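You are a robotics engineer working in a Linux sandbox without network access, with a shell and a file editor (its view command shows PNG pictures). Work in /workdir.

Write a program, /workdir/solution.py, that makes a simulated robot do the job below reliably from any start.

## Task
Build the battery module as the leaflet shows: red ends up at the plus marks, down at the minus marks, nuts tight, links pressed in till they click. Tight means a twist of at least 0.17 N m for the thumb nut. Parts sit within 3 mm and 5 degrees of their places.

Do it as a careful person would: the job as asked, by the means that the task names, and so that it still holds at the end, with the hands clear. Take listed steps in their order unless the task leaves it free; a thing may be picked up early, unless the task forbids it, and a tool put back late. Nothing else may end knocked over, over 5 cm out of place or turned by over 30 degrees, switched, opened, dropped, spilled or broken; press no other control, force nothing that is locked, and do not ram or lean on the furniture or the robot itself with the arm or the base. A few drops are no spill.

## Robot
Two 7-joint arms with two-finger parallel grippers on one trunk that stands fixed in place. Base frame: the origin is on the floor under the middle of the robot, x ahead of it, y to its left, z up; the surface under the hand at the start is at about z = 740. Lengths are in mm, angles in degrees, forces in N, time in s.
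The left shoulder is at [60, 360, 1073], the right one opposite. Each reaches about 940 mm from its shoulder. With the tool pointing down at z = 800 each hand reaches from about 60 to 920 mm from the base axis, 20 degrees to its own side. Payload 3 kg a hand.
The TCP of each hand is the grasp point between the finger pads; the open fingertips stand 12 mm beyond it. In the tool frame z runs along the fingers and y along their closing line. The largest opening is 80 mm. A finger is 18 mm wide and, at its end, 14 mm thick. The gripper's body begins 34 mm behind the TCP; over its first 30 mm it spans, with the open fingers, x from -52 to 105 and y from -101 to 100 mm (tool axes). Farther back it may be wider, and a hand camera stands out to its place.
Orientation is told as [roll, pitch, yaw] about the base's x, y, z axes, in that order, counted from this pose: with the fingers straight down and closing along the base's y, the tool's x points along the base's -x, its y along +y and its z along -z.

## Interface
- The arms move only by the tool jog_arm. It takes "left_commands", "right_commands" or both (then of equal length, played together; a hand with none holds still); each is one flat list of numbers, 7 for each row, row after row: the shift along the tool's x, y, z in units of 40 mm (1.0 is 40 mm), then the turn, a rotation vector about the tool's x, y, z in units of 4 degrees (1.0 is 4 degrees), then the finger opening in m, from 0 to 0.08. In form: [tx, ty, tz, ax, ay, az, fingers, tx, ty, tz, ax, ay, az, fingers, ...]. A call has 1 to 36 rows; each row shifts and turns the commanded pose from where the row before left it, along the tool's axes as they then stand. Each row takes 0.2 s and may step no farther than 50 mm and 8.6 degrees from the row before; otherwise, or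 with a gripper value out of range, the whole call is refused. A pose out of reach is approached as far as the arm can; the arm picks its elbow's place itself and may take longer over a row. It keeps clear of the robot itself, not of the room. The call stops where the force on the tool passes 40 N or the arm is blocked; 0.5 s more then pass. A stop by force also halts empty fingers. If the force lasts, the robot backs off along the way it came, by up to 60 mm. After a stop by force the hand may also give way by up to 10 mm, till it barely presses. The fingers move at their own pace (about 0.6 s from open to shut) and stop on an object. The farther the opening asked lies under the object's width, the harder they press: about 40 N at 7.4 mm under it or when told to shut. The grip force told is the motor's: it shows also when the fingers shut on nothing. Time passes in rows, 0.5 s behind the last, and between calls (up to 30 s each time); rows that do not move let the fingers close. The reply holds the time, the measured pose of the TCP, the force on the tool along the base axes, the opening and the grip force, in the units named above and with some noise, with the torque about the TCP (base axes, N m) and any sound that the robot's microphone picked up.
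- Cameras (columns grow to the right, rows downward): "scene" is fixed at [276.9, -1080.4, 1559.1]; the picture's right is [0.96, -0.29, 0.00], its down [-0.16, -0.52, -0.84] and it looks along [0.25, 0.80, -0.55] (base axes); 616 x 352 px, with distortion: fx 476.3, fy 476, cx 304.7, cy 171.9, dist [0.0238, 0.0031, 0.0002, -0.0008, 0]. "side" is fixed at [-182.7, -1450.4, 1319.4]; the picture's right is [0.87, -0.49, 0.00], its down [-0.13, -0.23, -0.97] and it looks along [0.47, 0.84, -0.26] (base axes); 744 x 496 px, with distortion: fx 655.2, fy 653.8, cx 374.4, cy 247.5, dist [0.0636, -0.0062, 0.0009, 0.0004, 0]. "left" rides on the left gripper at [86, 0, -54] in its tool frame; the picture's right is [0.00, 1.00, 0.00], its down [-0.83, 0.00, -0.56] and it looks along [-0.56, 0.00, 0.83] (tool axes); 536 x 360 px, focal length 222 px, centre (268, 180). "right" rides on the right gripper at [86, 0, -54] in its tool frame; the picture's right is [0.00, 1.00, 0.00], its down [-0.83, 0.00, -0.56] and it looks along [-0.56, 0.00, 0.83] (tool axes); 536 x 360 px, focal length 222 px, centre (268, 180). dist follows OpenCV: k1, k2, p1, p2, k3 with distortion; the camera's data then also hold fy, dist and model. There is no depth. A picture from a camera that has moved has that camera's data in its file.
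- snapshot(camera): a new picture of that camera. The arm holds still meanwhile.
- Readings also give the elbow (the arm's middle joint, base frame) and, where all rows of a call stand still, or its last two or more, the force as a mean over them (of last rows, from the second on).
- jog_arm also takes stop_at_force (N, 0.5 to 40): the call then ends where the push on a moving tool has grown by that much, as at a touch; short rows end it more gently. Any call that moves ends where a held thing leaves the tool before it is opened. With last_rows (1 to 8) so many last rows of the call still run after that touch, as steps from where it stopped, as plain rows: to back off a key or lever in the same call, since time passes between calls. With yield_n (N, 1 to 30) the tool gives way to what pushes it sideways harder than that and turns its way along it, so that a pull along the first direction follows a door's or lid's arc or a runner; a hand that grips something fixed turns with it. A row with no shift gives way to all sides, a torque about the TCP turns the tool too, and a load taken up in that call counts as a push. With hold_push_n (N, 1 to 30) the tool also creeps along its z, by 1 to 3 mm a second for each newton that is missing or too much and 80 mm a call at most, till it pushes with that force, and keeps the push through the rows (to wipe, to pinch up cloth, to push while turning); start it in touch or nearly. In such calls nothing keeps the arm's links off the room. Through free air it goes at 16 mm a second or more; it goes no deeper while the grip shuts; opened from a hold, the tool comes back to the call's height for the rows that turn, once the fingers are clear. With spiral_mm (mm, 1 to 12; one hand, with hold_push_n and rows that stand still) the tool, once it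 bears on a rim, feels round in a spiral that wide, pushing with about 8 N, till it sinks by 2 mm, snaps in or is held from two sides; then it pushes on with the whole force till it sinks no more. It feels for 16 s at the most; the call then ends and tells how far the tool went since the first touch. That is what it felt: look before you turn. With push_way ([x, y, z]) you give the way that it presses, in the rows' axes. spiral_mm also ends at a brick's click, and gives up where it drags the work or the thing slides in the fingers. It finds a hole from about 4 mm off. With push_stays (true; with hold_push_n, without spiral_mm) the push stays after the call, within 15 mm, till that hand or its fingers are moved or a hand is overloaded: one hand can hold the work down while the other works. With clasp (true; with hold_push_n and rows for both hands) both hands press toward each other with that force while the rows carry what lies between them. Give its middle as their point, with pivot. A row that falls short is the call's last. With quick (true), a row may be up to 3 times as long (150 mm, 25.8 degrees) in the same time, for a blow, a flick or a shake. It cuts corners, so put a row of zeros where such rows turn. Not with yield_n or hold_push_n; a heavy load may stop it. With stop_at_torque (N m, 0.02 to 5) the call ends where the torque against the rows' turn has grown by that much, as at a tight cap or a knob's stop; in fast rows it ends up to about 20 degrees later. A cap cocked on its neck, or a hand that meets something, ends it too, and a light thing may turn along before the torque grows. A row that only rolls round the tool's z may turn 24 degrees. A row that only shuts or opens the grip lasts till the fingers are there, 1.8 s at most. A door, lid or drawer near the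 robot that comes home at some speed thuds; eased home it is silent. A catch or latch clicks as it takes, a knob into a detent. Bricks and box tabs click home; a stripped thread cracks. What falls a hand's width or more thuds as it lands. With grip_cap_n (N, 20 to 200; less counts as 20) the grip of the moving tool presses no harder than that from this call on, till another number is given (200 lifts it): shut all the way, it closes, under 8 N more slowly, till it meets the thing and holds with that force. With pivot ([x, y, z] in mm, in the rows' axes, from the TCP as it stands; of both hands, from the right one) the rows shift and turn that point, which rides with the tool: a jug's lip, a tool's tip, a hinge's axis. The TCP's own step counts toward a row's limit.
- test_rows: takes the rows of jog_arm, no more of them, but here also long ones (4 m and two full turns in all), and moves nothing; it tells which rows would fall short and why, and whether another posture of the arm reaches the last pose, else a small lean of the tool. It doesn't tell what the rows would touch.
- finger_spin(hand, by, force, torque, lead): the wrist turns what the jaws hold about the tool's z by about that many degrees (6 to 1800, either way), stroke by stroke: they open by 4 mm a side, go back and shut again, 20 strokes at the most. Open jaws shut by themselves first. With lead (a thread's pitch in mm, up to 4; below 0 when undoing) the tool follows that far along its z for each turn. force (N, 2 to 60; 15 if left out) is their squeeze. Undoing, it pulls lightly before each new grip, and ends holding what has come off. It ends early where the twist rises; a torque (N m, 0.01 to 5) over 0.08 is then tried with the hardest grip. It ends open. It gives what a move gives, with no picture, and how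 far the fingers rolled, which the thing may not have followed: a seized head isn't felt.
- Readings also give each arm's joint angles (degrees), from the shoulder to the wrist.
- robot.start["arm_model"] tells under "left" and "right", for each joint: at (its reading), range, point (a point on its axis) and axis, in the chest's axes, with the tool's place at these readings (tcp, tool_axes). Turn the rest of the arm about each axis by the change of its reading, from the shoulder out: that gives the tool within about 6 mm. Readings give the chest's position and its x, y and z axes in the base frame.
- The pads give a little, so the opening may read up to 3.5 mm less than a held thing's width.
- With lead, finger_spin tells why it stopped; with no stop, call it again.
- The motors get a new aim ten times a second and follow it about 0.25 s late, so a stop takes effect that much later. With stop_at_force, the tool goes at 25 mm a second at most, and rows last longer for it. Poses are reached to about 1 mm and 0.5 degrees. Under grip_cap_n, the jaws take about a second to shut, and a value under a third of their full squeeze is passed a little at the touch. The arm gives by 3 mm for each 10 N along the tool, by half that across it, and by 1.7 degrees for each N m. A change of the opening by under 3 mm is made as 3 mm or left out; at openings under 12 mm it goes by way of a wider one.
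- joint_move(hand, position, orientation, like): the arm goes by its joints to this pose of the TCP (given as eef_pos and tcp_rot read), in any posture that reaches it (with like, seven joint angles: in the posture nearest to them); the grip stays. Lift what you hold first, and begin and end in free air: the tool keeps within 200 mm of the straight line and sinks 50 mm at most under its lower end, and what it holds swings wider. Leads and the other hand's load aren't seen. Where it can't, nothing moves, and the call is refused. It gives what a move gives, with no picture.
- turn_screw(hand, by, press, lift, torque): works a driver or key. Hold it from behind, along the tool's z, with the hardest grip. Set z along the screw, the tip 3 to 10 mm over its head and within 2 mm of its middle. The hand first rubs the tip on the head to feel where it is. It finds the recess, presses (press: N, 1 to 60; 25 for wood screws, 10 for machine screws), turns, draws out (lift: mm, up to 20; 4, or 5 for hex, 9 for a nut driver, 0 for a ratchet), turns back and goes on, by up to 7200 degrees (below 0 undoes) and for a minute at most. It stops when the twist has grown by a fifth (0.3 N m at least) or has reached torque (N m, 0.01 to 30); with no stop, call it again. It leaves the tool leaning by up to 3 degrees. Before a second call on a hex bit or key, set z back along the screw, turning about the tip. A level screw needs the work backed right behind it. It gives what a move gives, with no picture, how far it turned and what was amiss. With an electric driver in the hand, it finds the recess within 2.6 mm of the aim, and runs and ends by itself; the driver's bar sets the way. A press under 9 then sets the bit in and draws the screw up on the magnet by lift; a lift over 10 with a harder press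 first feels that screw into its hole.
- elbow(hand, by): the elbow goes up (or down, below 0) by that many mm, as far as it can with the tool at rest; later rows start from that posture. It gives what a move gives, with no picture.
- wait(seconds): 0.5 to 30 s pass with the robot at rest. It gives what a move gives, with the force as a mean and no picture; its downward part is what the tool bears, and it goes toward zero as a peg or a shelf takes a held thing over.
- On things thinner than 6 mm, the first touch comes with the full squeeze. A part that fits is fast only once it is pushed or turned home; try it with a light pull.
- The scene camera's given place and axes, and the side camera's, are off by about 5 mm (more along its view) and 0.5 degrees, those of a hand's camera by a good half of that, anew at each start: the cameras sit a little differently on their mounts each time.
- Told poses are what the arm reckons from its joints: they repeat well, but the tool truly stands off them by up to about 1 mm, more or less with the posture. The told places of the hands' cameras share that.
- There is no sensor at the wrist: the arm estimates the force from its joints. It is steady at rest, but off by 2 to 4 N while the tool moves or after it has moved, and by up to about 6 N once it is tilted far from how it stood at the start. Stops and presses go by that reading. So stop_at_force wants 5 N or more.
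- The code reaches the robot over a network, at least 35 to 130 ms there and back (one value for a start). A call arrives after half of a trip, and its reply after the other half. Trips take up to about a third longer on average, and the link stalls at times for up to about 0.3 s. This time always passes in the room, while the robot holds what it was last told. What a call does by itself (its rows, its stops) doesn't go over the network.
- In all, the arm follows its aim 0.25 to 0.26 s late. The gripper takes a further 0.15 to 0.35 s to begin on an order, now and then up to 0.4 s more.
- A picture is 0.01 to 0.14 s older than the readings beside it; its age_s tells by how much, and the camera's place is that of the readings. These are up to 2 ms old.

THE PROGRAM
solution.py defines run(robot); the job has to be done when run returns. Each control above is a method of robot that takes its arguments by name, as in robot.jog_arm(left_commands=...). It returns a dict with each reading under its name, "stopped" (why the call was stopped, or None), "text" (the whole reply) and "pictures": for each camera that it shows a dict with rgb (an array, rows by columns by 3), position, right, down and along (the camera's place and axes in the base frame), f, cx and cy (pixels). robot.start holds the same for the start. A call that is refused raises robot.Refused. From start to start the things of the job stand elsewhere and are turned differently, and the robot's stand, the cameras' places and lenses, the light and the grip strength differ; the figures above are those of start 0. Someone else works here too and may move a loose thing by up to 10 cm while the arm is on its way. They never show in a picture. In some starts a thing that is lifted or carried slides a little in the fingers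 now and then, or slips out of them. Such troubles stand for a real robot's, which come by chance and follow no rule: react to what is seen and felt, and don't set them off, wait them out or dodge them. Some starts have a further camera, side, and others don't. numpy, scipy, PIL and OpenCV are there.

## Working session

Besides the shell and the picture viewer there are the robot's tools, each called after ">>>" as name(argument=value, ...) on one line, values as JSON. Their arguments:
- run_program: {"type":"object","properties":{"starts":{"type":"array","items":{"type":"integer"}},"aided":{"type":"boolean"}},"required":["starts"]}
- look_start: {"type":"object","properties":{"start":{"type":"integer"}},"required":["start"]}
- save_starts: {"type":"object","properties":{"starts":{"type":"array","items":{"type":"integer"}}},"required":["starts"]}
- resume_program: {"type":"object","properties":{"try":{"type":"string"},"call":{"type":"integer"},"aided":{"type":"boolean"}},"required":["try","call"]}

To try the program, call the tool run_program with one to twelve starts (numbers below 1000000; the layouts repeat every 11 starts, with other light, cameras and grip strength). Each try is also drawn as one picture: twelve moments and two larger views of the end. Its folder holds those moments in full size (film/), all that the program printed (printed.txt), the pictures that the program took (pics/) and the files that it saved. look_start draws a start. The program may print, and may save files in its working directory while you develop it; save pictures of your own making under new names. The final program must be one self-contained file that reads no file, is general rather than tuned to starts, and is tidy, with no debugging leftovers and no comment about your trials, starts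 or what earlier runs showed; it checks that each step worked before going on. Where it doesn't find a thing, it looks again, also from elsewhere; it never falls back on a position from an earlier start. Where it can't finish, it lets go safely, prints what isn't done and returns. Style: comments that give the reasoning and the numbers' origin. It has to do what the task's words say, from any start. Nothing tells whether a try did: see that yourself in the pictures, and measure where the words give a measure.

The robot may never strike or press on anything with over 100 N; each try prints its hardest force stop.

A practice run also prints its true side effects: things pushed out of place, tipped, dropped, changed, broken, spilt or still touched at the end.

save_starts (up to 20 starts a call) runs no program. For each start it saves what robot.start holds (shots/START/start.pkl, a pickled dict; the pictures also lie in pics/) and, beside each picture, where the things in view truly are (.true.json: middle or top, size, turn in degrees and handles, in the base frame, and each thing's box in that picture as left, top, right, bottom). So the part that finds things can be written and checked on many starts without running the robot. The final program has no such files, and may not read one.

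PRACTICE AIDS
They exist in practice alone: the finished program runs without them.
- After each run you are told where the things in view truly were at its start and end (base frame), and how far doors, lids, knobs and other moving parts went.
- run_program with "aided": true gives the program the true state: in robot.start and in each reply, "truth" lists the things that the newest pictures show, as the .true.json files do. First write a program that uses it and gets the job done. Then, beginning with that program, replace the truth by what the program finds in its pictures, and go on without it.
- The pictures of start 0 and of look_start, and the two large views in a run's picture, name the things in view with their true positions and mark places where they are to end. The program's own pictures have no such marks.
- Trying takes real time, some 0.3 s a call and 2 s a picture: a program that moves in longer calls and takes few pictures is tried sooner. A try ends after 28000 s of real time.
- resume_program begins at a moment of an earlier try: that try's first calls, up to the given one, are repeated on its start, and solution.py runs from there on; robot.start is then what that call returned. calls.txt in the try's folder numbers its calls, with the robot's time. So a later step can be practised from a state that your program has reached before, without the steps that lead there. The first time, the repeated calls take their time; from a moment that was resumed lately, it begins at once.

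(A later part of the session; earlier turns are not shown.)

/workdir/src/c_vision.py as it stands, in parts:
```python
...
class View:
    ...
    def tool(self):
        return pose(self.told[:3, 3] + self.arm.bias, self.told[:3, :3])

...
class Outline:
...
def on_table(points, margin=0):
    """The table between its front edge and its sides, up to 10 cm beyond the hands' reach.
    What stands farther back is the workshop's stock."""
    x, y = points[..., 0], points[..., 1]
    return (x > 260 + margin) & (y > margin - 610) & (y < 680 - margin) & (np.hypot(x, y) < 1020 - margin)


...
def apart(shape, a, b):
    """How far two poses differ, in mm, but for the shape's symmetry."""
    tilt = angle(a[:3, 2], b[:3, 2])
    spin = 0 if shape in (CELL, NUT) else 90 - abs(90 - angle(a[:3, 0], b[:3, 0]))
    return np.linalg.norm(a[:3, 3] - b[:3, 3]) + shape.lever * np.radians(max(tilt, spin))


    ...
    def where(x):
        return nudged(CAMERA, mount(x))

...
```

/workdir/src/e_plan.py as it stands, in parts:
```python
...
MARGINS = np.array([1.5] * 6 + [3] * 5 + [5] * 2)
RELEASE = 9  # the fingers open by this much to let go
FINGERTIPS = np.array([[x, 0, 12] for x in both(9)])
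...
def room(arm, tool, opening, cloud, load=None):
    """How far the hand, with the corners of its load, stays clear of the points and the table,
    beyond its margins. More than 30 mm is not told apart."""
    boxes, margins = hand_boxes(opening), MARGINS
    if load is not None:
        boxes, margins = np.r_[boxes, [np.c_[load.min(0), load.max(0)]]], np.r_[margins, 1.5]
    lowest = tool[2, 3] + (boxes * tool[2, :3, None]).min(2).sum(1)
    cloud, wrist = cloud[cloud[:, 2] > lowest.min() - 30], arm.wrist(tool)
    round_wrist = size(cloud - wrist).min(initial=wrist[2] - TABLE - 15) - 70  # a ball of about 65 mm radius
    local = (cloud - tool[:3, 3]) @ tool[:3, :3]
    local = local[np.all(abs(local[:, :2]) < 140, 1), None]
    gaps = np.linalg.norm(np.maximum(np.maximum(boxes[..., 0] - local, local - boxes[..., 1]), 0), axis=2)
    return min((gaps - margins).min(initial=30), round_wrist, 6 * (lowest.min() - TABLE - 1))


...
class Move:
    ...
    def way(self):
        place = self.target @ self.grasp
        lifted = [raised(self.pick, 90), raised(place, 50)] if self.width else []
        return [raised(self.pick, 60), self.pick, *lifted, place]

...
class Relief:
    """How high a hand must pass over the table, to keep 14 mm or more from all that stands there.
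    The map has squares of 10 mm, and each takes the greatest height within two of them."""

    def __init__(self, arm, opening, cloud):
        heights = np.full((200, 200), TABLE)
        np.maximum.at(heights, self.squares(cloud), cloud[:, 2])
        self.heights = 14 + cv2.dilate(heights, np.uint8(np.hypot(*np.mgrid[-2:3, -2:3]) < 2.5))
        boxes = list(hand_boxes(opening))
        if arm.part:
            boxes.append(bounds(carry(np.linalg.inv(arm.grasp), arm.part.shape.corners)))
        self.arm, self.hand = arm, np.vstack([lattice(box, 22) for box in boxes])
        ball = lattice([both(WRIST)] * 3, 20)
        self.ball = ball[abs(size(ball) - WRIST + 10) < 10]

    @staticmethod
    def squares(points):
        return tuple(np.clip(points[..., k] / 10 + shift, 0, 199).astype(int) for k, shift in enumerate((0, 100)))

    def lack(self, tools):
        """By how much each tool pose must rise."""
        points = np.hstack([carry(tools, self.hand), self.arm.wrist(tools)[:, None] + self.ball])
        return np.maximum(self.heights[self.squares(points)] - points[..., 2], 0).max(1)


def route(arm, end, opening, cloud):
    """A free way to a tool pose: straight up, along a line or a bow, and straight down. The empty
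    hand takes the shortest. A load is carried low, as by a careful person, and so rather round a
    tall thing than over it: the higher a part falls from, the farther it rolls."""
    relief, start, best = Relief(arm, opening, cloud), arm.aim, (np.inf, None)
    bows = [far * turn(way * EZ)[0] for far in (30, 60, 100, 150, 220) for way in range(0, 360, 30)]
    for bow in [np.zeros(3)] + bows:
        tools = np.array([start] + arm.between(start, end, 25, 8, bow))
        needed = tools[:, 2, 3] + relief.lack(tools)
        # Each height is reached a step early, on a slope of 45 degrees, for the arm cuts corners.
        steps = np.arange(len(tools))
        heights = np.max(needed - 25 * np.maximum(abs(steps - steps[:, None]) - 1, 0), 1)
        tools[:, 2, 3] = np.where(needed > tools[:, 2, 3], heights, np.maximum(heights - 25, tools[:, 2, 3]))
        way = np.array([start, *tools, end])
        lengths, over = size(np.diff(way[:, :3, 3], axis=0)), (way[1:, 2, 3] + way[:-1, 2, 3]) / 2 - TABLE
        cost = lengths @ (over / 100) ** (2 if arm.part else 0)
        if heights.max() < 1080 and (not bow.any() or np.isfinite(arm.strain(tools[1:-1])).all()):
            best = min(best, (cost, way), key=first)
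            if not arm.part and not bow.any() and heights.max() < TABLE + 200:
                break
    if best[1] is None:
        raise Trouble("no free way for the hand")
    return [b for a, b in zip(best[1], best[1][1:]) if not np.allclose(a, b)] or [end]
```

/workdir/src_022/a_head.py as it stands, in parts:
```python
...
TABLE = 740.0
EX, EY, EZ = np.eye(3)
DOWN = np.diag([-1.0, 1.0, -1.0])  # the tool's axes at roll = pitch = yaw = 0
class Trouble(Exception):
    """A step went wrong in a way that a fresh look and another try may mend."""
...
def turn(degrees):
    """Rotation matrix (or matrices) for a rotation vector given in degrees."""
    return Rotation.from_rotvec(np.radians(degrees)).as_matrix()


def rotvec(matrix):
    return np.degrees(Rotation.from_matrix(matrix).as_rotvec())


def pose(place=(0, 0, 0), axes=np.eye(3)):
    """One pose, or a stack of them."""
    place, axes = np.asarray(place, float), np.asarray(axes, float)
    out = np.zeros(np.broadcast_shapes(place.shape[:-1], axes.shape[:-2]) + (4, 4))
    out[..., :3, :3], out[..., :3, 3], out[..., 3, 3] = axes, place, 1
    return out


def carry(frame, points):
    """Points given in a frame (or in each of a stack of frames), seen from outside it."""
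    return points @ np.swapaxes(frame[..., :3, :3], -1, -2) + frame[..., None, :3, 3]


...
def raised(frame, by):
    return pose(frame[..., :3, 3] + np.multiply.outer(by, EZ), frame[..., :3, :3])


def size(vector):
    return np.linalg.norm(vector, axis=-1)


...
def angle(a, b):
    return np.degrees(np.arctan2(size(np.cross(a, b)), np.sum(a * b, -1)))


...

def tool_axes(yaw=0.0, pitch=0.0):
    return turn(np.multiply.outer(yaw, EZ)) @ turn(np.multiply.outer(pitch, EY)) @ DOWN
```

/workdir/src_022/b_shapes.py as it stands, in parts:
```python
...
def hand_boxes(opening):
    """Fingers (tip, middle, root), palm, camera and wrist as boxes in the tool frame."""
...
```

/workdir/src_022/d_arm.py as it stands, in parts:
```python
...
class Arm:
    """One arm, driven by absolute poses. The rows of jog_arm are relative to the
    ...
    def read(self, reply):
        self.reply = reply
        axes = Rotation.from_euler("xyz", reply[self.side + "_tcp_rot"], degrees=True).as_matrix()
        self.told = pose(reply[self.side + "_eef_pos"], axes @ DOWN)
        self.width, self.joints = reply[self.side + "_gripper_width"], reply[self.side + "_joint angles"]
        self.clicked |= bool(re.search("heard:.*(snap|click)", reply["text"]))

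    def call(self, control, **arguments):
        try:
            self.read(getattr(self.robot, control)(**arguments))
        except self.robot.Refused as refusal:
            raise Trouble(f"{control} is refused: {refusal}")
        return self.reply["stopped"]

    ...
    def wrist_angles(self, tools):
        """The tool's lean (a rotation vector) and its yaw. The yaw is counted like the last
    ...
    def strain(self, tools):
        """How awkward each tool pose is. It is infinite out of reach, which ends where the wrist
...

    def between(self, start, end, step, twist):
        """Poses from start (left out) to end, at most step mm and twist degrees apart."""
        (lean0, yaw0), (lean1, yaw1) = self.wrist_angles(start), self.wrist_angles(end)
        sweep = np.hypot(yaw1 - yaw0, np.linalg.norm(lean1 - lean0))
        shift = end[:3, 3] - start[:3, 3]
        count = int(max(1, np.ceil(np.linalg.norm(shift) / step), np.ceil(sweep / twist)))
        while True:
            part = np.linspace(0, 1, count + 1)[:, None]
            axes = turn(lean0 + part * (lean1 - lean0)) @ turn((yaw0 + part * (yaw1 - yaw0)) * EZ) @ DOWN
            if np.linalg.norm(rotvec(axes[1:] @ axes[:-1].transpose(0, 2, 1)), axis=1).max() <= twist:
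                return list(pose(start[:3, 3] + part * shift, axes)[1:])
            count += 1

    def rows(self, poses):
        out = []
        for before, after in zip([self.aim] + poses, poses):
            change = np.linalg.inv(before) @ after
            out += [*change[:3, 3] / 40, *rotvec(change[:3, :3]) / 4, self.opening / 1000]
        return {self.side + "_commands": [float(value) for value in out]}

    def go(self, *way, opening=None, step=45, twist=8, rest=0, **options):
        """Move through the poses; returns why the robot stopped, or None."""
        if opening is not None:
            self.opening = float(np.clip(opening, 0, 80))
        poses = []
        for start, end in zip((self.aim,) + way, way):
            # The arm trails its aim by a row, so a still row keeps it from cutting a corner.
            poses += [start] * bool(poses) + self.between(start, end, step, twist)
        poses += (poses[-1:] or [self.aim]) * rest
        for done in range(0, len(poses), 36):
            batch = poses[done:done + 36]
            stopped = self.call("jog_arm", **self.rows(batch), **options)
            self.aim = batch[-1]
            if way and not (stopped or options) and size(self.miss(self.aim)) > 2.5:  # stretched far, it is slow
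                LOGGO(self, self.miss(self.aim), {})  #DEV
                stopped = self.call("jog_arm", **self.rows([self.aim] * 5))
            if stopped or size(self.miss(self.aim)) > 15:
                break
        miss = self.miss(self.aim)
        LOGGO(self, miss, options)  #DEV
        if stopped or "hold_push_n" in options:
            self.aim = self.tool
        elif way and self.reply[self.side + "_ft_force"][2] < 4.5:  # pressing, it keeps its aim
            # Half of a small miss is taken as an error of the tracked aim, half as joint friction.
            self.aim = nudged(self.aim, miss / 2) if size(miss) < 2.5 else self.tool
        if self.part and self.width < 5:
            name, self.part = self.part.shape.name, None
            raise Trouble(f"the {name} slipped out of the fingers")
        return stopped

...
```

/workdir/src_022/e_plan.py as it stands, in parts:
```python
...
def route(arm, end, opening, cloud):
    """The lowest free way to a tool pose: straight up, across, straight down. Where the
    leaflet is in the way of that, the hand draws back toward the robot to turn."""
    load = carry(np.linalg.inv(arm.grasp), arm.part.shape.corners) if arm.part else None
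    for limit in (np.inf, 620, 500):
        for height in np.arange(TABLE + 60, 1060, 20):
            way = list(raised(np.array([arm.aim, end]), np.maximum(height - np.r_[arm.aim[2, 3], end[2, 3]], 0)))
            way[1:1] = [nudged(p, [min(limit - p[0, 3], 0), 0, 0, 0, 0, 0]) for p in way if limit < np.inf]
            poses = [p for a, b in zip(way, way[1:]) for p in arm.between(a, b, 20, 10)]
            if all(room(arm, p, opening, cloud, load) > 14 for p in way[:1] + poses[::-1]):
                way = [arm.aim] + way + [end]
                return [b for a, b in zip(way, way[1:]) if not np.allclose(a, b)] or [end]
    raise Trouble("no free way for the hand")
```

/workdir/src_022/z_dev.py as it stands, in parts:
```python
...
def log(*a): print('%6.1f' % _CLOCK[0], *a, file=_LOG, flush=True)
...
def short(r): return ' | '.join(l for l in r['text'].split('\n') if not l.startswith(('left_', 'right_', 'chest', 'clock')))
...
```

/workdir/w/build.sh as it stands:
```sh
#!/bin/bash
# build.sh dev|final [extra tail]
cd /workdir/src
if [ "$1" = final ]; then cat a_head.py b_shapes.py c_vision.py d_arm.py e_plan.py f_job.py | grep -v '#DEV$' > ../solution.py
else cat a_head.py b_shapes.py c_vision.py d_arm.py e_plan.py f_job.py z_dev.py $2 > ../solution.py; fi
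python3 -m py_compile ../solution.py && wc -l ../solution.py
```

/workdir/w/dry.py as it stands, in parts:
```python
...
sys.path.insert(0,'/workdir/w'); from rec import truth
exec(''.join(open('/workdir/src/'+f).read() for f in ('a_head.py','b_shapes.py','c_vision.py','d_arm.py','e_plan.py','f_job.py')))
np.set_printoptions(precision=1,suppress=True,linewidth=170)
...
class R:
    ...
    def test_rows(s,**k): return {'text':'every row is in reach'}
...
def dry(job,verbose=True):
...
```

```bash
cd /workdir; python3 - <<'E'
import sys; sys.path.insert(0,'w'); from sub import sub
sub('a_head.py','''def tool_axes(''','''def bounds(points):
    """The box round some points: for each axis, its lowest and highest value."""
    return np.c_[points.min(0), points.max(0)]


def lattice(box, spacing):
    """Points that fill a box, its corners among them."""
    lines = [np.linspace(low, high, int(np.ceil((high - low) / spacing)) + 1) for low, high in box]
    return np.array(list(itertools.product(*lines)))


def tool_axes(''')
sub('d_arm.py','''    def between(self, start, end, step, twist):
        """Poses from start (left out) to end, at most step mm and twist degrees apart."""
        (lean0, yaw0), (lean1, yaw1) = self.wrist_angles(start), self.wrist_angles(end)
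        sweep = np.hypot(yaw1 - yaw0, np.linalg.norm(lean1 - lean0))
        shift = end[:3, 3] - start[:3, 3]
        count = int(max(1, np.ceil(np.linalg.norm(shift) / step), np.ceil(sweep / twist)))
        while True:
            part = np.linspace(0, 1, count + 1)[:, None]
            axes = turn(lean0 + part * (lean1 - lean0)) @ turn((yaw0 + part * (yaw1 - yaw0)) * EZ) @ DOWN
            if np.linalg.norm(rotvec(axes[1:] @ axes[:-1].transpose(0, 2, 1)), axis=1).max() <= twist:
                return list(pose(start[:3, 3] + part * shift, axes)[1:])
            count += 1
''','''    def between(self, start, end, step, twist, bow=np.zeros(3)):
        """Poses from start (left out) to end, at most step mm and twist degrees apart.
        Halfway, they lie off the straight line by `bow`."""
        (lean0, yaw0), (lean1, yaw1) = self.wrist_angles(start), self.wrist_angles(end)
        sweep, shift = np.hypot(yaw1 - yaw0, size(lean1 - lean0)), end[:3, 3] - start[:3, 3]
        pace = max(size(shift + 4 * bow), size(shift - 4 * bow))  # a bow is run fastest at its ends
        for count in itertools.count(int(np.ceil(max(1, pace / step, sweep / twist)))):
            share = np.linspace(0, 1, count + 1)[:, None]
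            axes = turn(lean0 + share * (lean1 - lean0)) @ turn((yaw0 + share * (yaw1 - yaw0)) * EZ) @ DOWN
            if size(rotvec(axes[1:] @ axes[:-1].transpose(0, 2, 1))).max() <= twist:
                return list(pose(start[:3, 3] + share * shift + 4 * share * (1 - share) * bow, axes)[1:])
''')
sub('d_arm.py','''        poses = []
        for start, end in zip((self.aim,) + way, way):
            # The arm trails its aim by a row, so a still row keeps it from cutting a corner.
            poses += [start] * bool(poses) + self.between(start, end, step, twist)
        poses += (poses[-1:] or [self.aim]) * rest
''','''        poses = self.steps(way, step, twist)
        poses += (poses[-1:] or [self.aim]) * rest
''')
sub('d_arm.py','''    def rows(self, poses):''','''    def steps(self, way, step, twist):
        """The rows' poses along a way. The arm trails its aim by a row, so a still row
        keeps it from cutting a sharp corner."""
        poses, heading = [], np.zeros(3)
        for start, end in zip([self.aim, *way], way):
            before, heading = heading, end[:3, 3] - start[:3, 3]
            poses += [start] * bool(angle(before, heading) > 50) + self.between(start, end, step, twist)
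        return poses

    def rows(self, poses):''')
sub('d_arm.py','''        poses = []
        for start, end in zip([self.aim] + way, way):
            poses += self.between(start, end, 1000, 45)
        try:
            text = self.robot.test_rows(**self.rows(poses))["text"]''','''        try:
            text = self.robot.test_rows(**self.rows(self.steps(way, 1000, 45)))["text"]''')
sub('e_plan.py','''RELEASE = 9''','''WRIST = 70  # the radius of a ball that holds the wrist, with 5 mm to spare
RELEASE = 9''')
sub('e_plan.py','''        boxes, margins = np.r_[boxes, [np.c_[load.min(0), load.max(0)]]], np.r_[margins, 1.5]''','''        boxes, margins = np.r_[boxes, [bounds(load)]], np.r_[margins, 1.5]''')
sub('e_plan.py',''' - 70  # a ball of about 65 mm radius''',''' - WRIST''')
sub('e_plan.py','''    """How high a hand must pass over the table, to keep 14 mm or more from all that stands there.
    The map has squares of 10 mm, and each takes the greatest height within two of them."""

    def __init__(self, arm, opening, cloud):
        heights = np.full((200, 200), TABLE)
''','''    """How high a hand must pass over the table, to keep 14 mm or more from all that stands there.
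    The map has squares of 10 mm, and each takes the greatest height within two of them.
    Even over bare table it clears a lying part, which someone may have put there."""

    def __init__(self, arm, opening, cloud):
        heights = np.full((200, 200), TABLE + 12)
''')
E
cat > w/t9.py <<'E'
# route check: clearance by room(), heights, timing
import sys; ARGS=sys.argv[1:]; sys.argv=['x','a','b']
exec(open('/workdir/w/dry.py').read().split("if __name__")[0])
_route=route; STAT=[]
def route(arm,end,opening,cloud):
    t=time.time(); way=_route(arm,end,opening,cloud); t=time.time()-t
    load=carry(np.linalg.inv(arm.grasp),arm.part.shape.corners) if arm.part else None
    ps=[p for a,b in zip(way[:-2],way[1:-1]) for p in arm.between(a,b,8,3)]
    clear=min([room(arm,p,opening,cloud,load) for p in ps] or [30])
    rows=arm.steps(way,45,8); P=np.array([arm.aim]+rows)
    L=size(np.diff(P[:,:3,3],axis=0)).sum()
    low=np.array([carry(p,load)[:,2].min()-TABLE for p in P]) if arm.part else P[:,2,3]-TABLE
    STAT.append((arm.part.shape.name if arm.part else '-',clear,len(rows),L,size((end-arm.aim)[:3,3]),low.mean(),low.max(),t))
    if V: print('      ',*['%.1f'%x if not isinstance(x,str) else x for x in STAT[-1]])
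    return way
V=len(ARGS)==1
for s in map(int,ARGS): dry(load(s),V)
for k in sorted({s[0] for s in STAT}):
    A=np.array([s[1:] for s in STAT if s[0]==k]); print(k,len(A),'clear min %.1f'%A[:,0].min(),'mean(rows,len,direct,meanlow,maxlow,t)',A[:,1:].mean(0),'max',A[:,1:].max(0))
E
export OMP_NUM_THREADS=1 OPENBLAS_NUM_THREADS=1; python3 w/t9.py 0
```

```text
       - 15.5 28.0 554.9 534.9 180.1 310.0 0.1
       link 12.4 24.0 371.0 218.9 65.5 79.3 0.1
cell 1     r [ 809. -191.  756.] l12^ y179 o16 -> tab link [ 601. -133.  756.] l12^ y30 z836/21 1.1+0.2s
       - 13.4 14.0 330.1 238.7 107.0 135.1 0.0
       thumb nut 22.6 15.0 259.4 176.9 31.7 44.7 0.1
cell 1     r [ 814. -242.  756.] l9v y15 o16 -> tab thumb nut [ 710. -380.  756.] l9v y60 z801/14 0.1+0.1s
       - 11.9 20.0 471.8 425.1 108.8 136.0 0.0
       cell 19.8 15.0 271.8 111.8 77.6 122.3 0.1
cell 1     r [790.  35. 804.] l21v y60 o16 -> SEAT [721. -35. 818.] l21v y105 z926/10 0.4+0.1s
       - 30.0 23.0 553.6 553.6 209.5 310.0 0.1
       cell 16.0 25.0 375.3 243.2 56.4 101.3 0.1
cell 3     l [819. 129. 804.] l18v y0 o16 -> SEAT [721. -87. 818.] l18v y-60 z905/20 0.1+0.3s
       - 12.5 14.0 359.9 349.7 119.2 135.7 0.0
       cell 11.0 30.0 533.6 403.2 63.9 107.1 0.1
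cell 5     l [821. 248. 804.] l27v y-60 o16 -> SEAT [ 721. -139.  818.] l27v y-60 z911/26 0.1+0.2s
       - 12.7 10.0 245.6 233.4 125.1 135.3 0.0
       cell 12.8 21.0 320.5 163.7 56.6 100.1 0.1
cell 2     l [750.  92. 809.] l6v y-60 o16 -> SEAT [721. -61. 818.] l6v y-90 z904/15 0.7+0.2s
       - 30.0 25.0 608.1 608.1 212.0 310.0 0.1
       cell 12.5 23.0 375.6 226.5 56.2 98.2 0.1
cell 4     r [641.  93. 809.] l0 y-0 o16 -> SEAT [ 721. -113.  818.] l0 y90 z902/19 0.1+0.3s
       - 30.0 19.0 474.7 474.7 212.0 310.0 0.1
       cell 12.7 28.0 548.0 346.5 57.1 123.4 0.1
cell 6     l [750. 177. 809.] l24v y30 o16 -> SEAT [ 721. -165.  818.] l24v y-60 z927/25 1.4+0.3s
       - 30.0 20.0 492.0 492.0 184.5 310.0 0.1
       top frame 12.5 18.0 286.5 230.4 73.6 122.0 0.1
top frame  r [535. -29. 754.] l0 y40 o16 -> SEAT [ 721. -100.  830.] l0 y90 z876/15 0.1+0.2s
       - 17.6 14.0 313.4 290.1 108.6 135.0 0.0
       thumb nut 21.8 11.0 248.1 224.8 63.8 130.9 0.1
 thumb nut r [ 710. -380.  756.] l0 y90 o16 -> SEAT [ 721. -198.  847.] l0 y90 z887/10 0.2+0.1s
       - 18.5 11.0 253.8 253.8 106.8 152.2 0.0
       thumb nut 16.4 39.0 548.9 429.7 65.5 130.0 0.1
 thumb nut r [ 575. -384.  756.] l0 y90 o16 -> SEAT [721.  -2. 846.] l0 y90 z886/38 0.2+0.2s
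       - 16.6 12.0 231.1 200.6 110.7 151.3 0.0
       link 30.0 10.0 114.2 52.3 38.0 56.9 0.1
link 1-2   r [ 601. -133.  754.] l0 y30 o16 -> tab link [ 603. -100.  754.] l0 y0 z812/5 0.8+0.1s
       - 21.0 18.0 91.0 19.3 81.3 100.5 0.0
       link 21.2 18.0 118.3 51.4 39.8 70.8 0.1
link 1-2   r [ 590. -114.  757.] l30v y90 o16 -> tab link [ 586. -132.  765.] l60^ y120 z829/13 0.6+0.2s
       - 23.5 14.0 10.2 10.2 68.1 69.9 0.0
       link 14.6 13.0 241.2 202.9 68.4 124.5 0.1
link 1-2   r [ 590. -140.  761.] l0 y30 o16 -> SEAT [721. -48. 846.] l0 y90 z886/12 0.6+0.2s
       - 18.1 13.0 292.4 255.4 125.0 150.8 0.0
       link 18.2 46.0 503.4 182.4 31.4 43.8 0.1
link 3-4   r [ 719. -287.  757.] l30v y72 o10 -> tab link [ 586. -172.  765.] l60^ y120 z807/44 0.6+0.2s
       - 23.5 14.0 10.1 10.1 68.1 69.9 0.0
       link 11.7 14.0 235.5 197.9 74.1 124.7 0.1
link 3-4   r [ 590. -180.  761.] l0 y30 o16 -> SEAT [ 721. -100.  846.] l0 y90 z886/13 0.6+0.2s
       - 12.5 11.0 236.3 209.1 124.0 151.0 0.0
       link 30.0 4.0 72.6 48.5 34.1 43.9 0.1
link 5-6   r [ 665. -279.  754.] l0 y19 o16 -> tab link [ 642. -294.  754.] l0 y30 z798/3 0.6+0.1s
       - 20.5 18.0 114.3 18.2 88.3 112.3 0.0
       link 21.2 19.0 158.1 50.9 53.0 90.3 0.1
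link 5-6   r [ 624. -290.  757.] l33v y-60 o16 -> tab link [ 635. -309.  763.] l57^ y-60 z848/13 0.5+0.1s
       - 23.1 14.0 9.9 9.9 67.3 68.4 0.0
       link 15.7 16.0 284.1 214.2 62.4 124.9 0.1
link 5-6   r [ 630. -300.  761.] l0 y30 o16 -> SEAT [ 721. -152.  846.] l0 y90 z886/15 0.5+0.2s
- 19 clear min 11.9 mean(rows,len,direct,meanlow,maxlow,t) [ 16.4 297.5 273.  126.6 171.2   0. ] max [ 28.  608.1 608.1 212.  310.    0.1]
cell 6 clear min 11.0 mean(rows,len,direct,meanlow,maxlow,t) [ 23.7 404.1 249.1  61.3 108.7   0.1] max [ 30.  548.  403.2  77.6 123.4   0.1]
link 9 clear min 11.7 mean(rows,len,direct,meanlow,maxlow,t) [ 18.2 233.2 135.5  51.9  84.3   0.1] max [ 46.  503.4 218.9  74.1 124.9   0.1]
thumb nut 3 clear min 16.4 mean(rows,len,direct,meanlow,maxlow,t) [ 21.7 352.2 277.1  53.7 101.9   0.1] max [ 39.  548.9 429.7  65.5 130.9   0.1]
top frame 1 clear min 12.5 mean(rows,len,direct,meanlow,maxlow,t) [ 18.  286.5 230.4  73.6 122.    0.1] max [ 18.  286.5 230.4  73.6 122.    0.1]
```

```bash
cd /workdir; python3 - <<'E'
import sys; sys.path.insert(0,'w'); from sub import sub
s=open('src/e_plan.py').read()
i=s.index('def route(')
s=s[:i]+'''def route(arm, end, opening, cloud):
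    """A free way to a tool pose: straight up, along a line or a bow, and straight down. The empty
    hand takes the shortest. A load is carried low, as by a careful person, and so rather round a
    tall thing than over it: the higher a part falls from, the farther it rolls."""
    relief, best = Relief(arm, opening, cloud), (np.inf, None)
    bows = [far * turn(way * EZ)[0] for far in (30, 60, 100, 150, 220) for way in range(0, 360, 30)]
    for bow in [np.zeros(3)] + bows:
        tools = np.array([arm.aim] + arm.between(arm.aim, end, 25, 8, bow))
        inner = tools[1:-1]
        if bow.any() and not (on_table(inner[:, :3, 3], 120).all() and np.isfinite(arm.strain(inner)).all()):
            continue
        # A hill is climbed at 45 degrees and its top is reached a step early, for the arm cuts corners.
        line, lack, steps = tools[:, 2, 3], relief.lack(tools), np.arange(len(tools))
        hills = np.where(lack > 0, line + lack, 0) - 25 * np.maximum(abs(steps - steps[:, None]) - 1, 0)
        way = np.array([arm.aim, *raised(tools, np.maximum(hills.max(1) - line, 0)), end])
        lengths, heights = size(np.diff(way[:, :3, 3], axis=0)), (way[1:, 2, 3] + way[:-1, 2, 3]) / 2 - TABLE
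        if heights.max() < 340:
            best = min(best, (lengths @ (0.5 + bool(arm.part) * (heights / 100) ** 2), way), key=first)
    if best[1] is None:
        raise Trouble("no free way for the hand")
    return [b for a, b in zip(best[1], best[1][1:]) if not np.allclose(a, b)] or [end]
'''
open('src/e_plan.py','w').write(s)
E
export OMP_NUM_THREADS=1 OPENBLAS_NUM_THREADS=1; python3 w/t9.py 0 1 2 3 4 5 6 7 8 9 10; grep -n "room(" src/*.py
```

```text
- 192 clear min 11.3 mean(rows,len,direct,meanlow,maxlow,t) [ 17.2 308.6 297.8 132.6 185.    0.1] max [ 43.  667.4 667.4 212.  310.    0.1]
cell 67 clear min 11.0 mean(rows,len,direct,meanlow,maxlow,t) [ 22.9 373.7 235.5  59.2  97.4   0.1] max [ 42.  701.6 586.2  87.6 128.2   0.1]
link 85 clear min 11.0 mean(rows,len,direct,meanlow,maxlow,t) [ 19.5 242.9 179.3  51.4  83.4   0.1] max [ 46.  578.1 505.6  89.7 132.7   0.1]
thumb nut 28 clear min 11.0 mean(rows,len,direct,meanlow,maxlow,t) [ 21.  340.  286.9  62.7 111.8   0.1] max [ 40.  699.5 461.7  83.7 131.4   0.1]
top frame 12 clear min 12.5 mean(rows,len,direct,meanlow,maxlow,t) [ 19.3 290.8 233.7  73.5 118.7   0.1] max [ 24.  402.  288.2 125.7 155.9   0.1]
src/e_plan.py:46:def room(arm, tool, opening, cloud, load=None):
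src/e_plan.py:61:def shaft_room(arm, tool, opening, cloud):
src/e_plan.py:65:        least = min(least, room(arm, raised(tool, height), opening, cloud))
src/e_plan.py:115:                space = shaft_room(arm, self.poses[k] @ grasp, width + RELEASE, cloud)
src/e_plan.py:140:        return change < 12 and shaft_room(self.arm, self.pick, self.opening, around) > 0
src/e_plan.py:182:        space, move.opening = max((shaft_room(move.arm, move.pick, opening, around), opening) for opening in openings)
src/e_plan.py:207:        presses += [(strain + crowding(room(arm, tool, 80, cloud)), arm, end, tool)
src/e_plan.py:216:                        shaft_room(arm, pose(step) @ tool, 80, cloud) > 0 for step in [*steps[::-2], steps[0]]):
```

```bash
cd /workdir; python3 - <<'E'
import sys; sys.path.insert(0,'w'); from sub import sub
sub('e_plan.py','''def room(arm, tool, opening, cloud, load=None):
    """How far the hand, with the corners of its load, stays clear of the points and the table,
    beyond its margins. More than 30 mm is not told apart."""
    boxes, margins = hand_boxes(opening), MARGINS
    if load is not None:
        boxes, margins = np.r_[boxes, [bounds(load)]], np.r_[margins, 1.5]
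''','''def room(arm, tool, opening, cloud):
    """How far the hand stays clear of the points and the table, beyond its margins.
    More than 30 mm is not told apart."""
    boxes = hand_boxes(opening)
''')
sub('e_plan.py','''    gaps = np.linalg.norm(np.maximum(np.maximum(boxes[..., 0] - local, local - boxes[..., 1]), 0), axis=2)
    return min((gaps - margins).min''','''    gaps = size(np.maximum(np.maximum(boxes[..., 0] - local, local - boxes[..., 1]), 0))
    return min((gaps - MARGINS).min''')
sub('e_plan.py','''            boxes.append(bounds(carry(np.linalg.inv(arm.grasp), arm.part.shape.corners)))
''','''            load = carry(np.linalg.inv(arm.grasp), arm.part.shape.corners)
            boxes.append(np.c_[load.min(0), load.max(0)])
''')
sub('a_head.py','''def bounds(points):
    """The box round some points: for each axis, its lowest and highest value."""
    return np.c_[points.min(0), points.max(0)]


''','')
sub('a_head.py','''"""Points that fill a box, its corners among them."""''','''"""Points that fill a box (a range for each axis), its corners among them."""''')
E
cat > w/tail_drop.py <<'E'


# ==== DEV stress test: let go of the load in mid-carry, to exercise the recovery
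LIMIT = 2500
_go = Arm.go
_G = [None]; _DROPS = {}
_P = {'cell': (0.2, 2), 'top frame': (0.8, 2), 'thumb nut': (0.4, 1), 'link': (0.2, 1)}
def _drop_go(self, *way, opening=None, step=45, twist=8, rest=0, **options):
    if _G[0] is None: _G[0] = np.random.default_rng(int(self.robot.start['pictures']['left']['rgb'].sum()))
    g = _G[0]
    if self.part and len(way) > 1 and not options:
        name = self.part.shape.name; p, cap = _P[name]
        poses = self.steps(way, step, twist)[:36]
        if _DROPS.get(name, 0) < cap and g.random() < p and len(poses) > 6:
            k = int(g.integers(2, len(poses) - 3)); poses = poses[:k + 3]
            rows = self.rows(poses); r = rows[self.side + '_commands']
            for i in range(k, len(poses)): r[7 * i + 6] = min(0.08, (self.width + 14) / 1000)
            self.call('jog_arm', **rows); self.aim = self.tool; self.opening = self.width
            self.part = None; _DROPS[name] = _DROPS.get(name, 0) + 1
            log('DROPPED', name, self.tool[:3, 3].round(), short(self.reply)[:150])
            raise Trouble(f'the {name} was let go for the test')
    return _go(self, *way, opening=opening, step=step, twist=twist, rest=rest, **options)
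Arm.go = _drop_go
E
ls runs | tail -5; ls runs/022* | head -30; grep -B3 -h "TROUBLE" runs/02[12]*/log.txt runs/02[12]*/*/log.txt 2>/dev/null | cut -c1-220 | head -90
```

```text
023_start40
023_start41
023_start42
023_start43
023_start47
runs/022_start22:
calls.txt
d001.pkl
d002.pkl
d003.pkl
d004.pkl
d005.pkl
d006.pkl
d007.pkl
d008.pkl
d009.pkl
d010.pkl
d011.pkl
d012.pkl
d013.pkl
d014.pkl
d015.pkl
d016.pkl
d017.pkl
d018.pkl
d019.pkl
d020.pkl
d021.pkl
d022.pkl
d023.pkl
d024.pkl
d025.pkl
d026.pkl
d027.pkl
d028.pkl
 783.7     TEXT elbow left hand out of reach, approached as far as the arm can: row 1
 783.7     elbow left [31.2, 35.6, 6.0, 119.8, -8.1, 25.2, 72.8] [270.1, 223.1, 1281.9] [-0.2 -0.3 -0.2  0.1  0.  -0.2]
 787.7     go l [696.1  91.6 879.3] [ -0.   0. -77.] miss [-23.5 -10.6  13.4  -0.    0.1  12.8] w 0.0 F [-0. -1. -2.] j [-18, 51, -44]  stopped in row 18 (left hand): the held thing left the tool; the comma ['heard: thud
 787.7 TROUBLE the link slipped out of the fingers
--
 992.9     TEXT elbow left hand out of reach, approached as far as the arm can: row 1
 992.9     elbow left [31.7, 35.7, 5.5, 119.3, -1.1, 26.4, 67.0] [269.0, 221.1, 1282.0] [ 0.1  0.1  0.1  0.  -0.1  0. ]
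 994.6     go l [532.5  13.6 879.8] [-0.  3. 18.] miss [-187.1  -36.    13.4   -0.4   -0.1  107.7] w 0.0 F [ 0. -2. -0.] j [-1, 41, 54]  stopped in row 6 (left hand): the held thing left the tool; the comman 
 994.6 TROUBLE the link slipped out of the fingers
--
1046.2     TEXT elbow right hand out of reach, approached as far as the arm can: row 1
1046.2     elbow right [12.5, 45.7, 10.5, 102.0, -13.4, 33.1, -15.5] [333.0, -284.0, 1235.9] [-0.4 -0.3 -0.4  0.4 -0.1 -0.1]
1047.5     go r [ 654.2 -106.5  839.7] [-0. -0. 51.] miss [  77.3  -75.8   46.4   -0.2   -0.2 -128.6] w 0.0 F [ 0.  0. -1.] j [-12, 40, -21]  stopped in row 4 (right hand): the held thing left the tool; the comma 
1047.5 TROUBLE the link slipped out of the fingers
--
1164.3     TEXT elbow left hand out of reach, approached as far as the arm can: row 1
1164.3     elbow left [52.9, 69.6, -18.4, 63.4, -15.2, 32.6, 70.1] [276.0, 118.0, 1110.1] [-0.2 -0.1  0.   0.1  0.  -0. ]
1168.3     go l [577.1 -26.2 799.1] [ 29.  37. -84.] miss [ 30.7 -30.4   2.  -19.  -17.3  15.5] w 33.3 F [-0.  0.  0.] j [-44, 58, -16]  stopped in row 18 (left hand): the held thing left the tool; the comma 
1168.3 TROUBLE the left arm did not get through: stopped in row 18 (left hand): the held thing left the tool; the commanded pose is now the measured one
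1169.1     go l [576.4 -26.  829.1] [ 29.  36. -84.] miss [-0.7  0.2  0.  -0.1 -0.   0. ] w 0.0 F [-0. -2. -0.] j [-44, 60, -17]   
1169.1 TROUBLE the link slipped out of the fingers
--
 102.4     TEXT elbow left hand out of reach, approached as far as the arm can: row 1
 102.4     elbow left [15.2, 44.1, 10.3, 93.4, -16.5, 51.4, -25.3] [325.0, 273.0, 1243.0] [ 0.1  0.5 -0.2  0.1 -0.1  0.1]
 103.9     go l [667.9 103.5 939. ] [  0.   9. -60.] miss [-102.8   37.9   90.3   -0.1   -0.1   60.3] w 0.0 F [-1. -0. -2.] j [-13, 64, -28]  stopped in row 5 (left hand): the held thing left the tool; the comman 
 103.9 TROUBLE the cell slipped out of the fingers
--
 286.7     TEXT elbow left hand out of reach, approached as far as the arm can: row 1
 286.7     elbow left [10.0, 54.6, 3.0, 75.2, 1.2, 45.2, -34.1] [360.2, 303.0, 1189.0] [0.2 0.2 0.1 0.1 0.  0.1]
 287.8     go l [800.  192.8 942. ] [  0.  -6. -45.] miss [ 29.6 153.7  93.   -0.2  -0.2  45.1] w 0.0 F [-1. -0.  0.] j [1, 56, -33]  stopped in row 4 (left hand): the held thing left the tool; the comman 
 287.8 TROUBLE the cell slipped out of the fingers
--
 331.9     go l [741.2 194.9 839.9] [ 0. 24. 58.] miss [-0.2  0.1 -0.1  0.1  0.3  0.1] w 80.0 F [ 0. -0. -0.] j [20, 64, 56]   
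 333.6     go l [741.3 194.6 802.2] [ 0. 24. 58.] miss [-0.1 -0.2  0.3  0.   0.1  0.1] w 31.4 F [ 0. -1.  3.] j [20, 61, 55]   
 333.6   close#38 cell q 0.88 [725.9 170.  750.5] tilt 90.0 yaw 147.8 moved [-0.2 -0.2 -0. ]
 333.6 TROUBLE no sure grasp is found for the cell
--
 432.9      cand cell 0.18 (array([743.9, 483.7, 778.5]), 132) False
 432.9      cand cell 0.17 (array([768.2, 453. , 781.7]), 117) False
 432.9      cand cell 0.39 (array([766.2, 400. , 750.6]), 90) False
 432.9 TROUBLE the cell is not where it was
--
 107.8     TEXT elbow right hand out of reach, approached as far as the arm can: row 1
 107.8     elbow right [7.0, 50.0, 9.8, 93.1, -12.2, 38.1, -74.6] [349.9, -309.9, 1214.1] [ 0.1  0.2 -0.1 -0.   0.   0.1]
 109.0     go r [ 707.4 -184.7  799.2] [-0. -0. 97.] miss [ 87.6 147.6   5.4   0.1  -0.2   7.1] w 0.0 F [-1.  1.  0.] j [-12, 40, -75]  stopped in row 4 (right hand): the held thing left the tool; the comma 
 109.0 TROUBLE the link slipped out of the fingers
--
 378.2     TEXT elbow right hand out of reach, approached as far as the arm can: row 1
 378.2     elbow right [5.7, 44.7, 9.7, 103.2, -12.5, 32.9, -126.9] [337.1, -318.1, 1239.9] [-0.  -0.4 -0.   0.1 -0.4  0. ]
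 381.0     go r [745.4 -87.4 879.4] [  0.   0. 106.] miss [-24.5 -38.2   1.6  -0.    0.1  16.1] w 0.0 F [-2. -2. -0.] j [-6, 56, -82]  stopped in row 10 (right hand): the held thing left the tool; the comm ['heard: thud'
 381.0 TROUBLE the thumb nut slipped out of the fingers
--
 318.1     TEXT elbow right hand out of reach, approached as far as the arm can: row 1
 318.1     elbow right [34.0, 45.7, 7.6, 90.7, -8.0, 44.0, 45.3] [288.8, -192.0, 1235.2] [-0.3 -0.   0.1 -0.  -0.  -0.1]
 319.4     go r [588.2  91.8 918.7] [ 0. -0. -0.] miss [-81.4 205.5  69.4   0.    0.  -90.1] w 0.0 F [-1. -0.  0.] j [-6, 54, 44]  stopped in row 4 (right hand): the held thing left the tool; the comma 
 319.4 TROUBLE the cell slipped out of the fingers
--
 738.1     TEXT elbow right hand out of reach, approached as far as the arm can: row 1
 738.1     elbow right [-10.9, 57.0, 12.9, 79.6, -15.0, 45.4, -82.9] [367.0, -400.0, 1178.2] [ 0.2  0.1 -0.3  0.   0.2 -0.1]
 740.8     go r [ 710.8 -141.5  880. ] [ 0.  0. 90.] miss [  41.2 -139.3    2.8   -0.1    0.    -0.1] w 0.0 F [ 0. -0. -0.] j [-15, 50, -63]  stopped in row 10 (right hand): the held thing left the tool; the comm ['heard
 740.8 TROUBLE the thumb nut slipped out of the fingers
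--
 580.8     TEXT elbow right hand out of reach, approached as far as the arm can: row 1
 580.8     elbow right [-10.5, 37.2, 12.7, 119.1, -18.4, 25.3, -73.3] [314.1, -389.0, 1276.1] [-0.   0.   0.  -0.1 -0.  -0.1]
 582.4     go r [ 620.6 -209.5  799.6] [-0.  0. 90.] miss [  21.  -209.9    3.2   -0.2   -0.1   -0.1] w 0.0 F [ 2. -1. -0.] j [-18, 30, -63]  stopped in row 5 (right hand): the held thing left the tool; the comma 
 582.4 TROUBLE the thumb nut slipped out of the fingers
--
 918.6     TEXT elbow left hand out of reach, approached as far as the arm can: row 1
 918.6     elbow left [26.3, 53.8, 7.3, 86.4, 38.5, 47.2, -118.8] [327.1, 215.9, 1193.8] [ 0.2 -0.5  0.2 -0.1 -0.   0. ]
 920.7     go l [585.9 -50.2 800.2] [-31. -23. -74.] miss [ 57.8 -55.3  -2.7 -64.9 -65.  -73.7] w 3.9 F [1. 1. 0.] j [41, 60, -78]  stopped in row 8 (left hand): the held thing left the tool; the comman 
 920.7 TROUBLE the link slipped out of the fingers
```

```bash
cd /workdir; export OMP_NUM_THREADS=1 OPENBLAS_NUM_THREADS=1; (python3 w/rnd.py 0 60 > w/rndA.out 2>&1 &) ; timeout 560 python3 w/rnd.py 60 120 > w/rndB.out 2>&1; grep -c ok w/rnd[AB].out; grep -v " ok " w/rnd[AB].out
```

```text
w/rndA.out:42
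w/rndB.out:49
w/rndA.out:2 FAIL link 5-6 no link can be taken [] [770. -50.] [[78.0, -65.0]] 72s
w/rndB.out:91 FAIL cell 6 no cell can be taken [] [770. -50.] [[159.0, 137.0]] 7s
```

```bash
cd /workdir; w/build.sh dev ../w/tail_drop.py
```

```text
1842 ../solution.py
```

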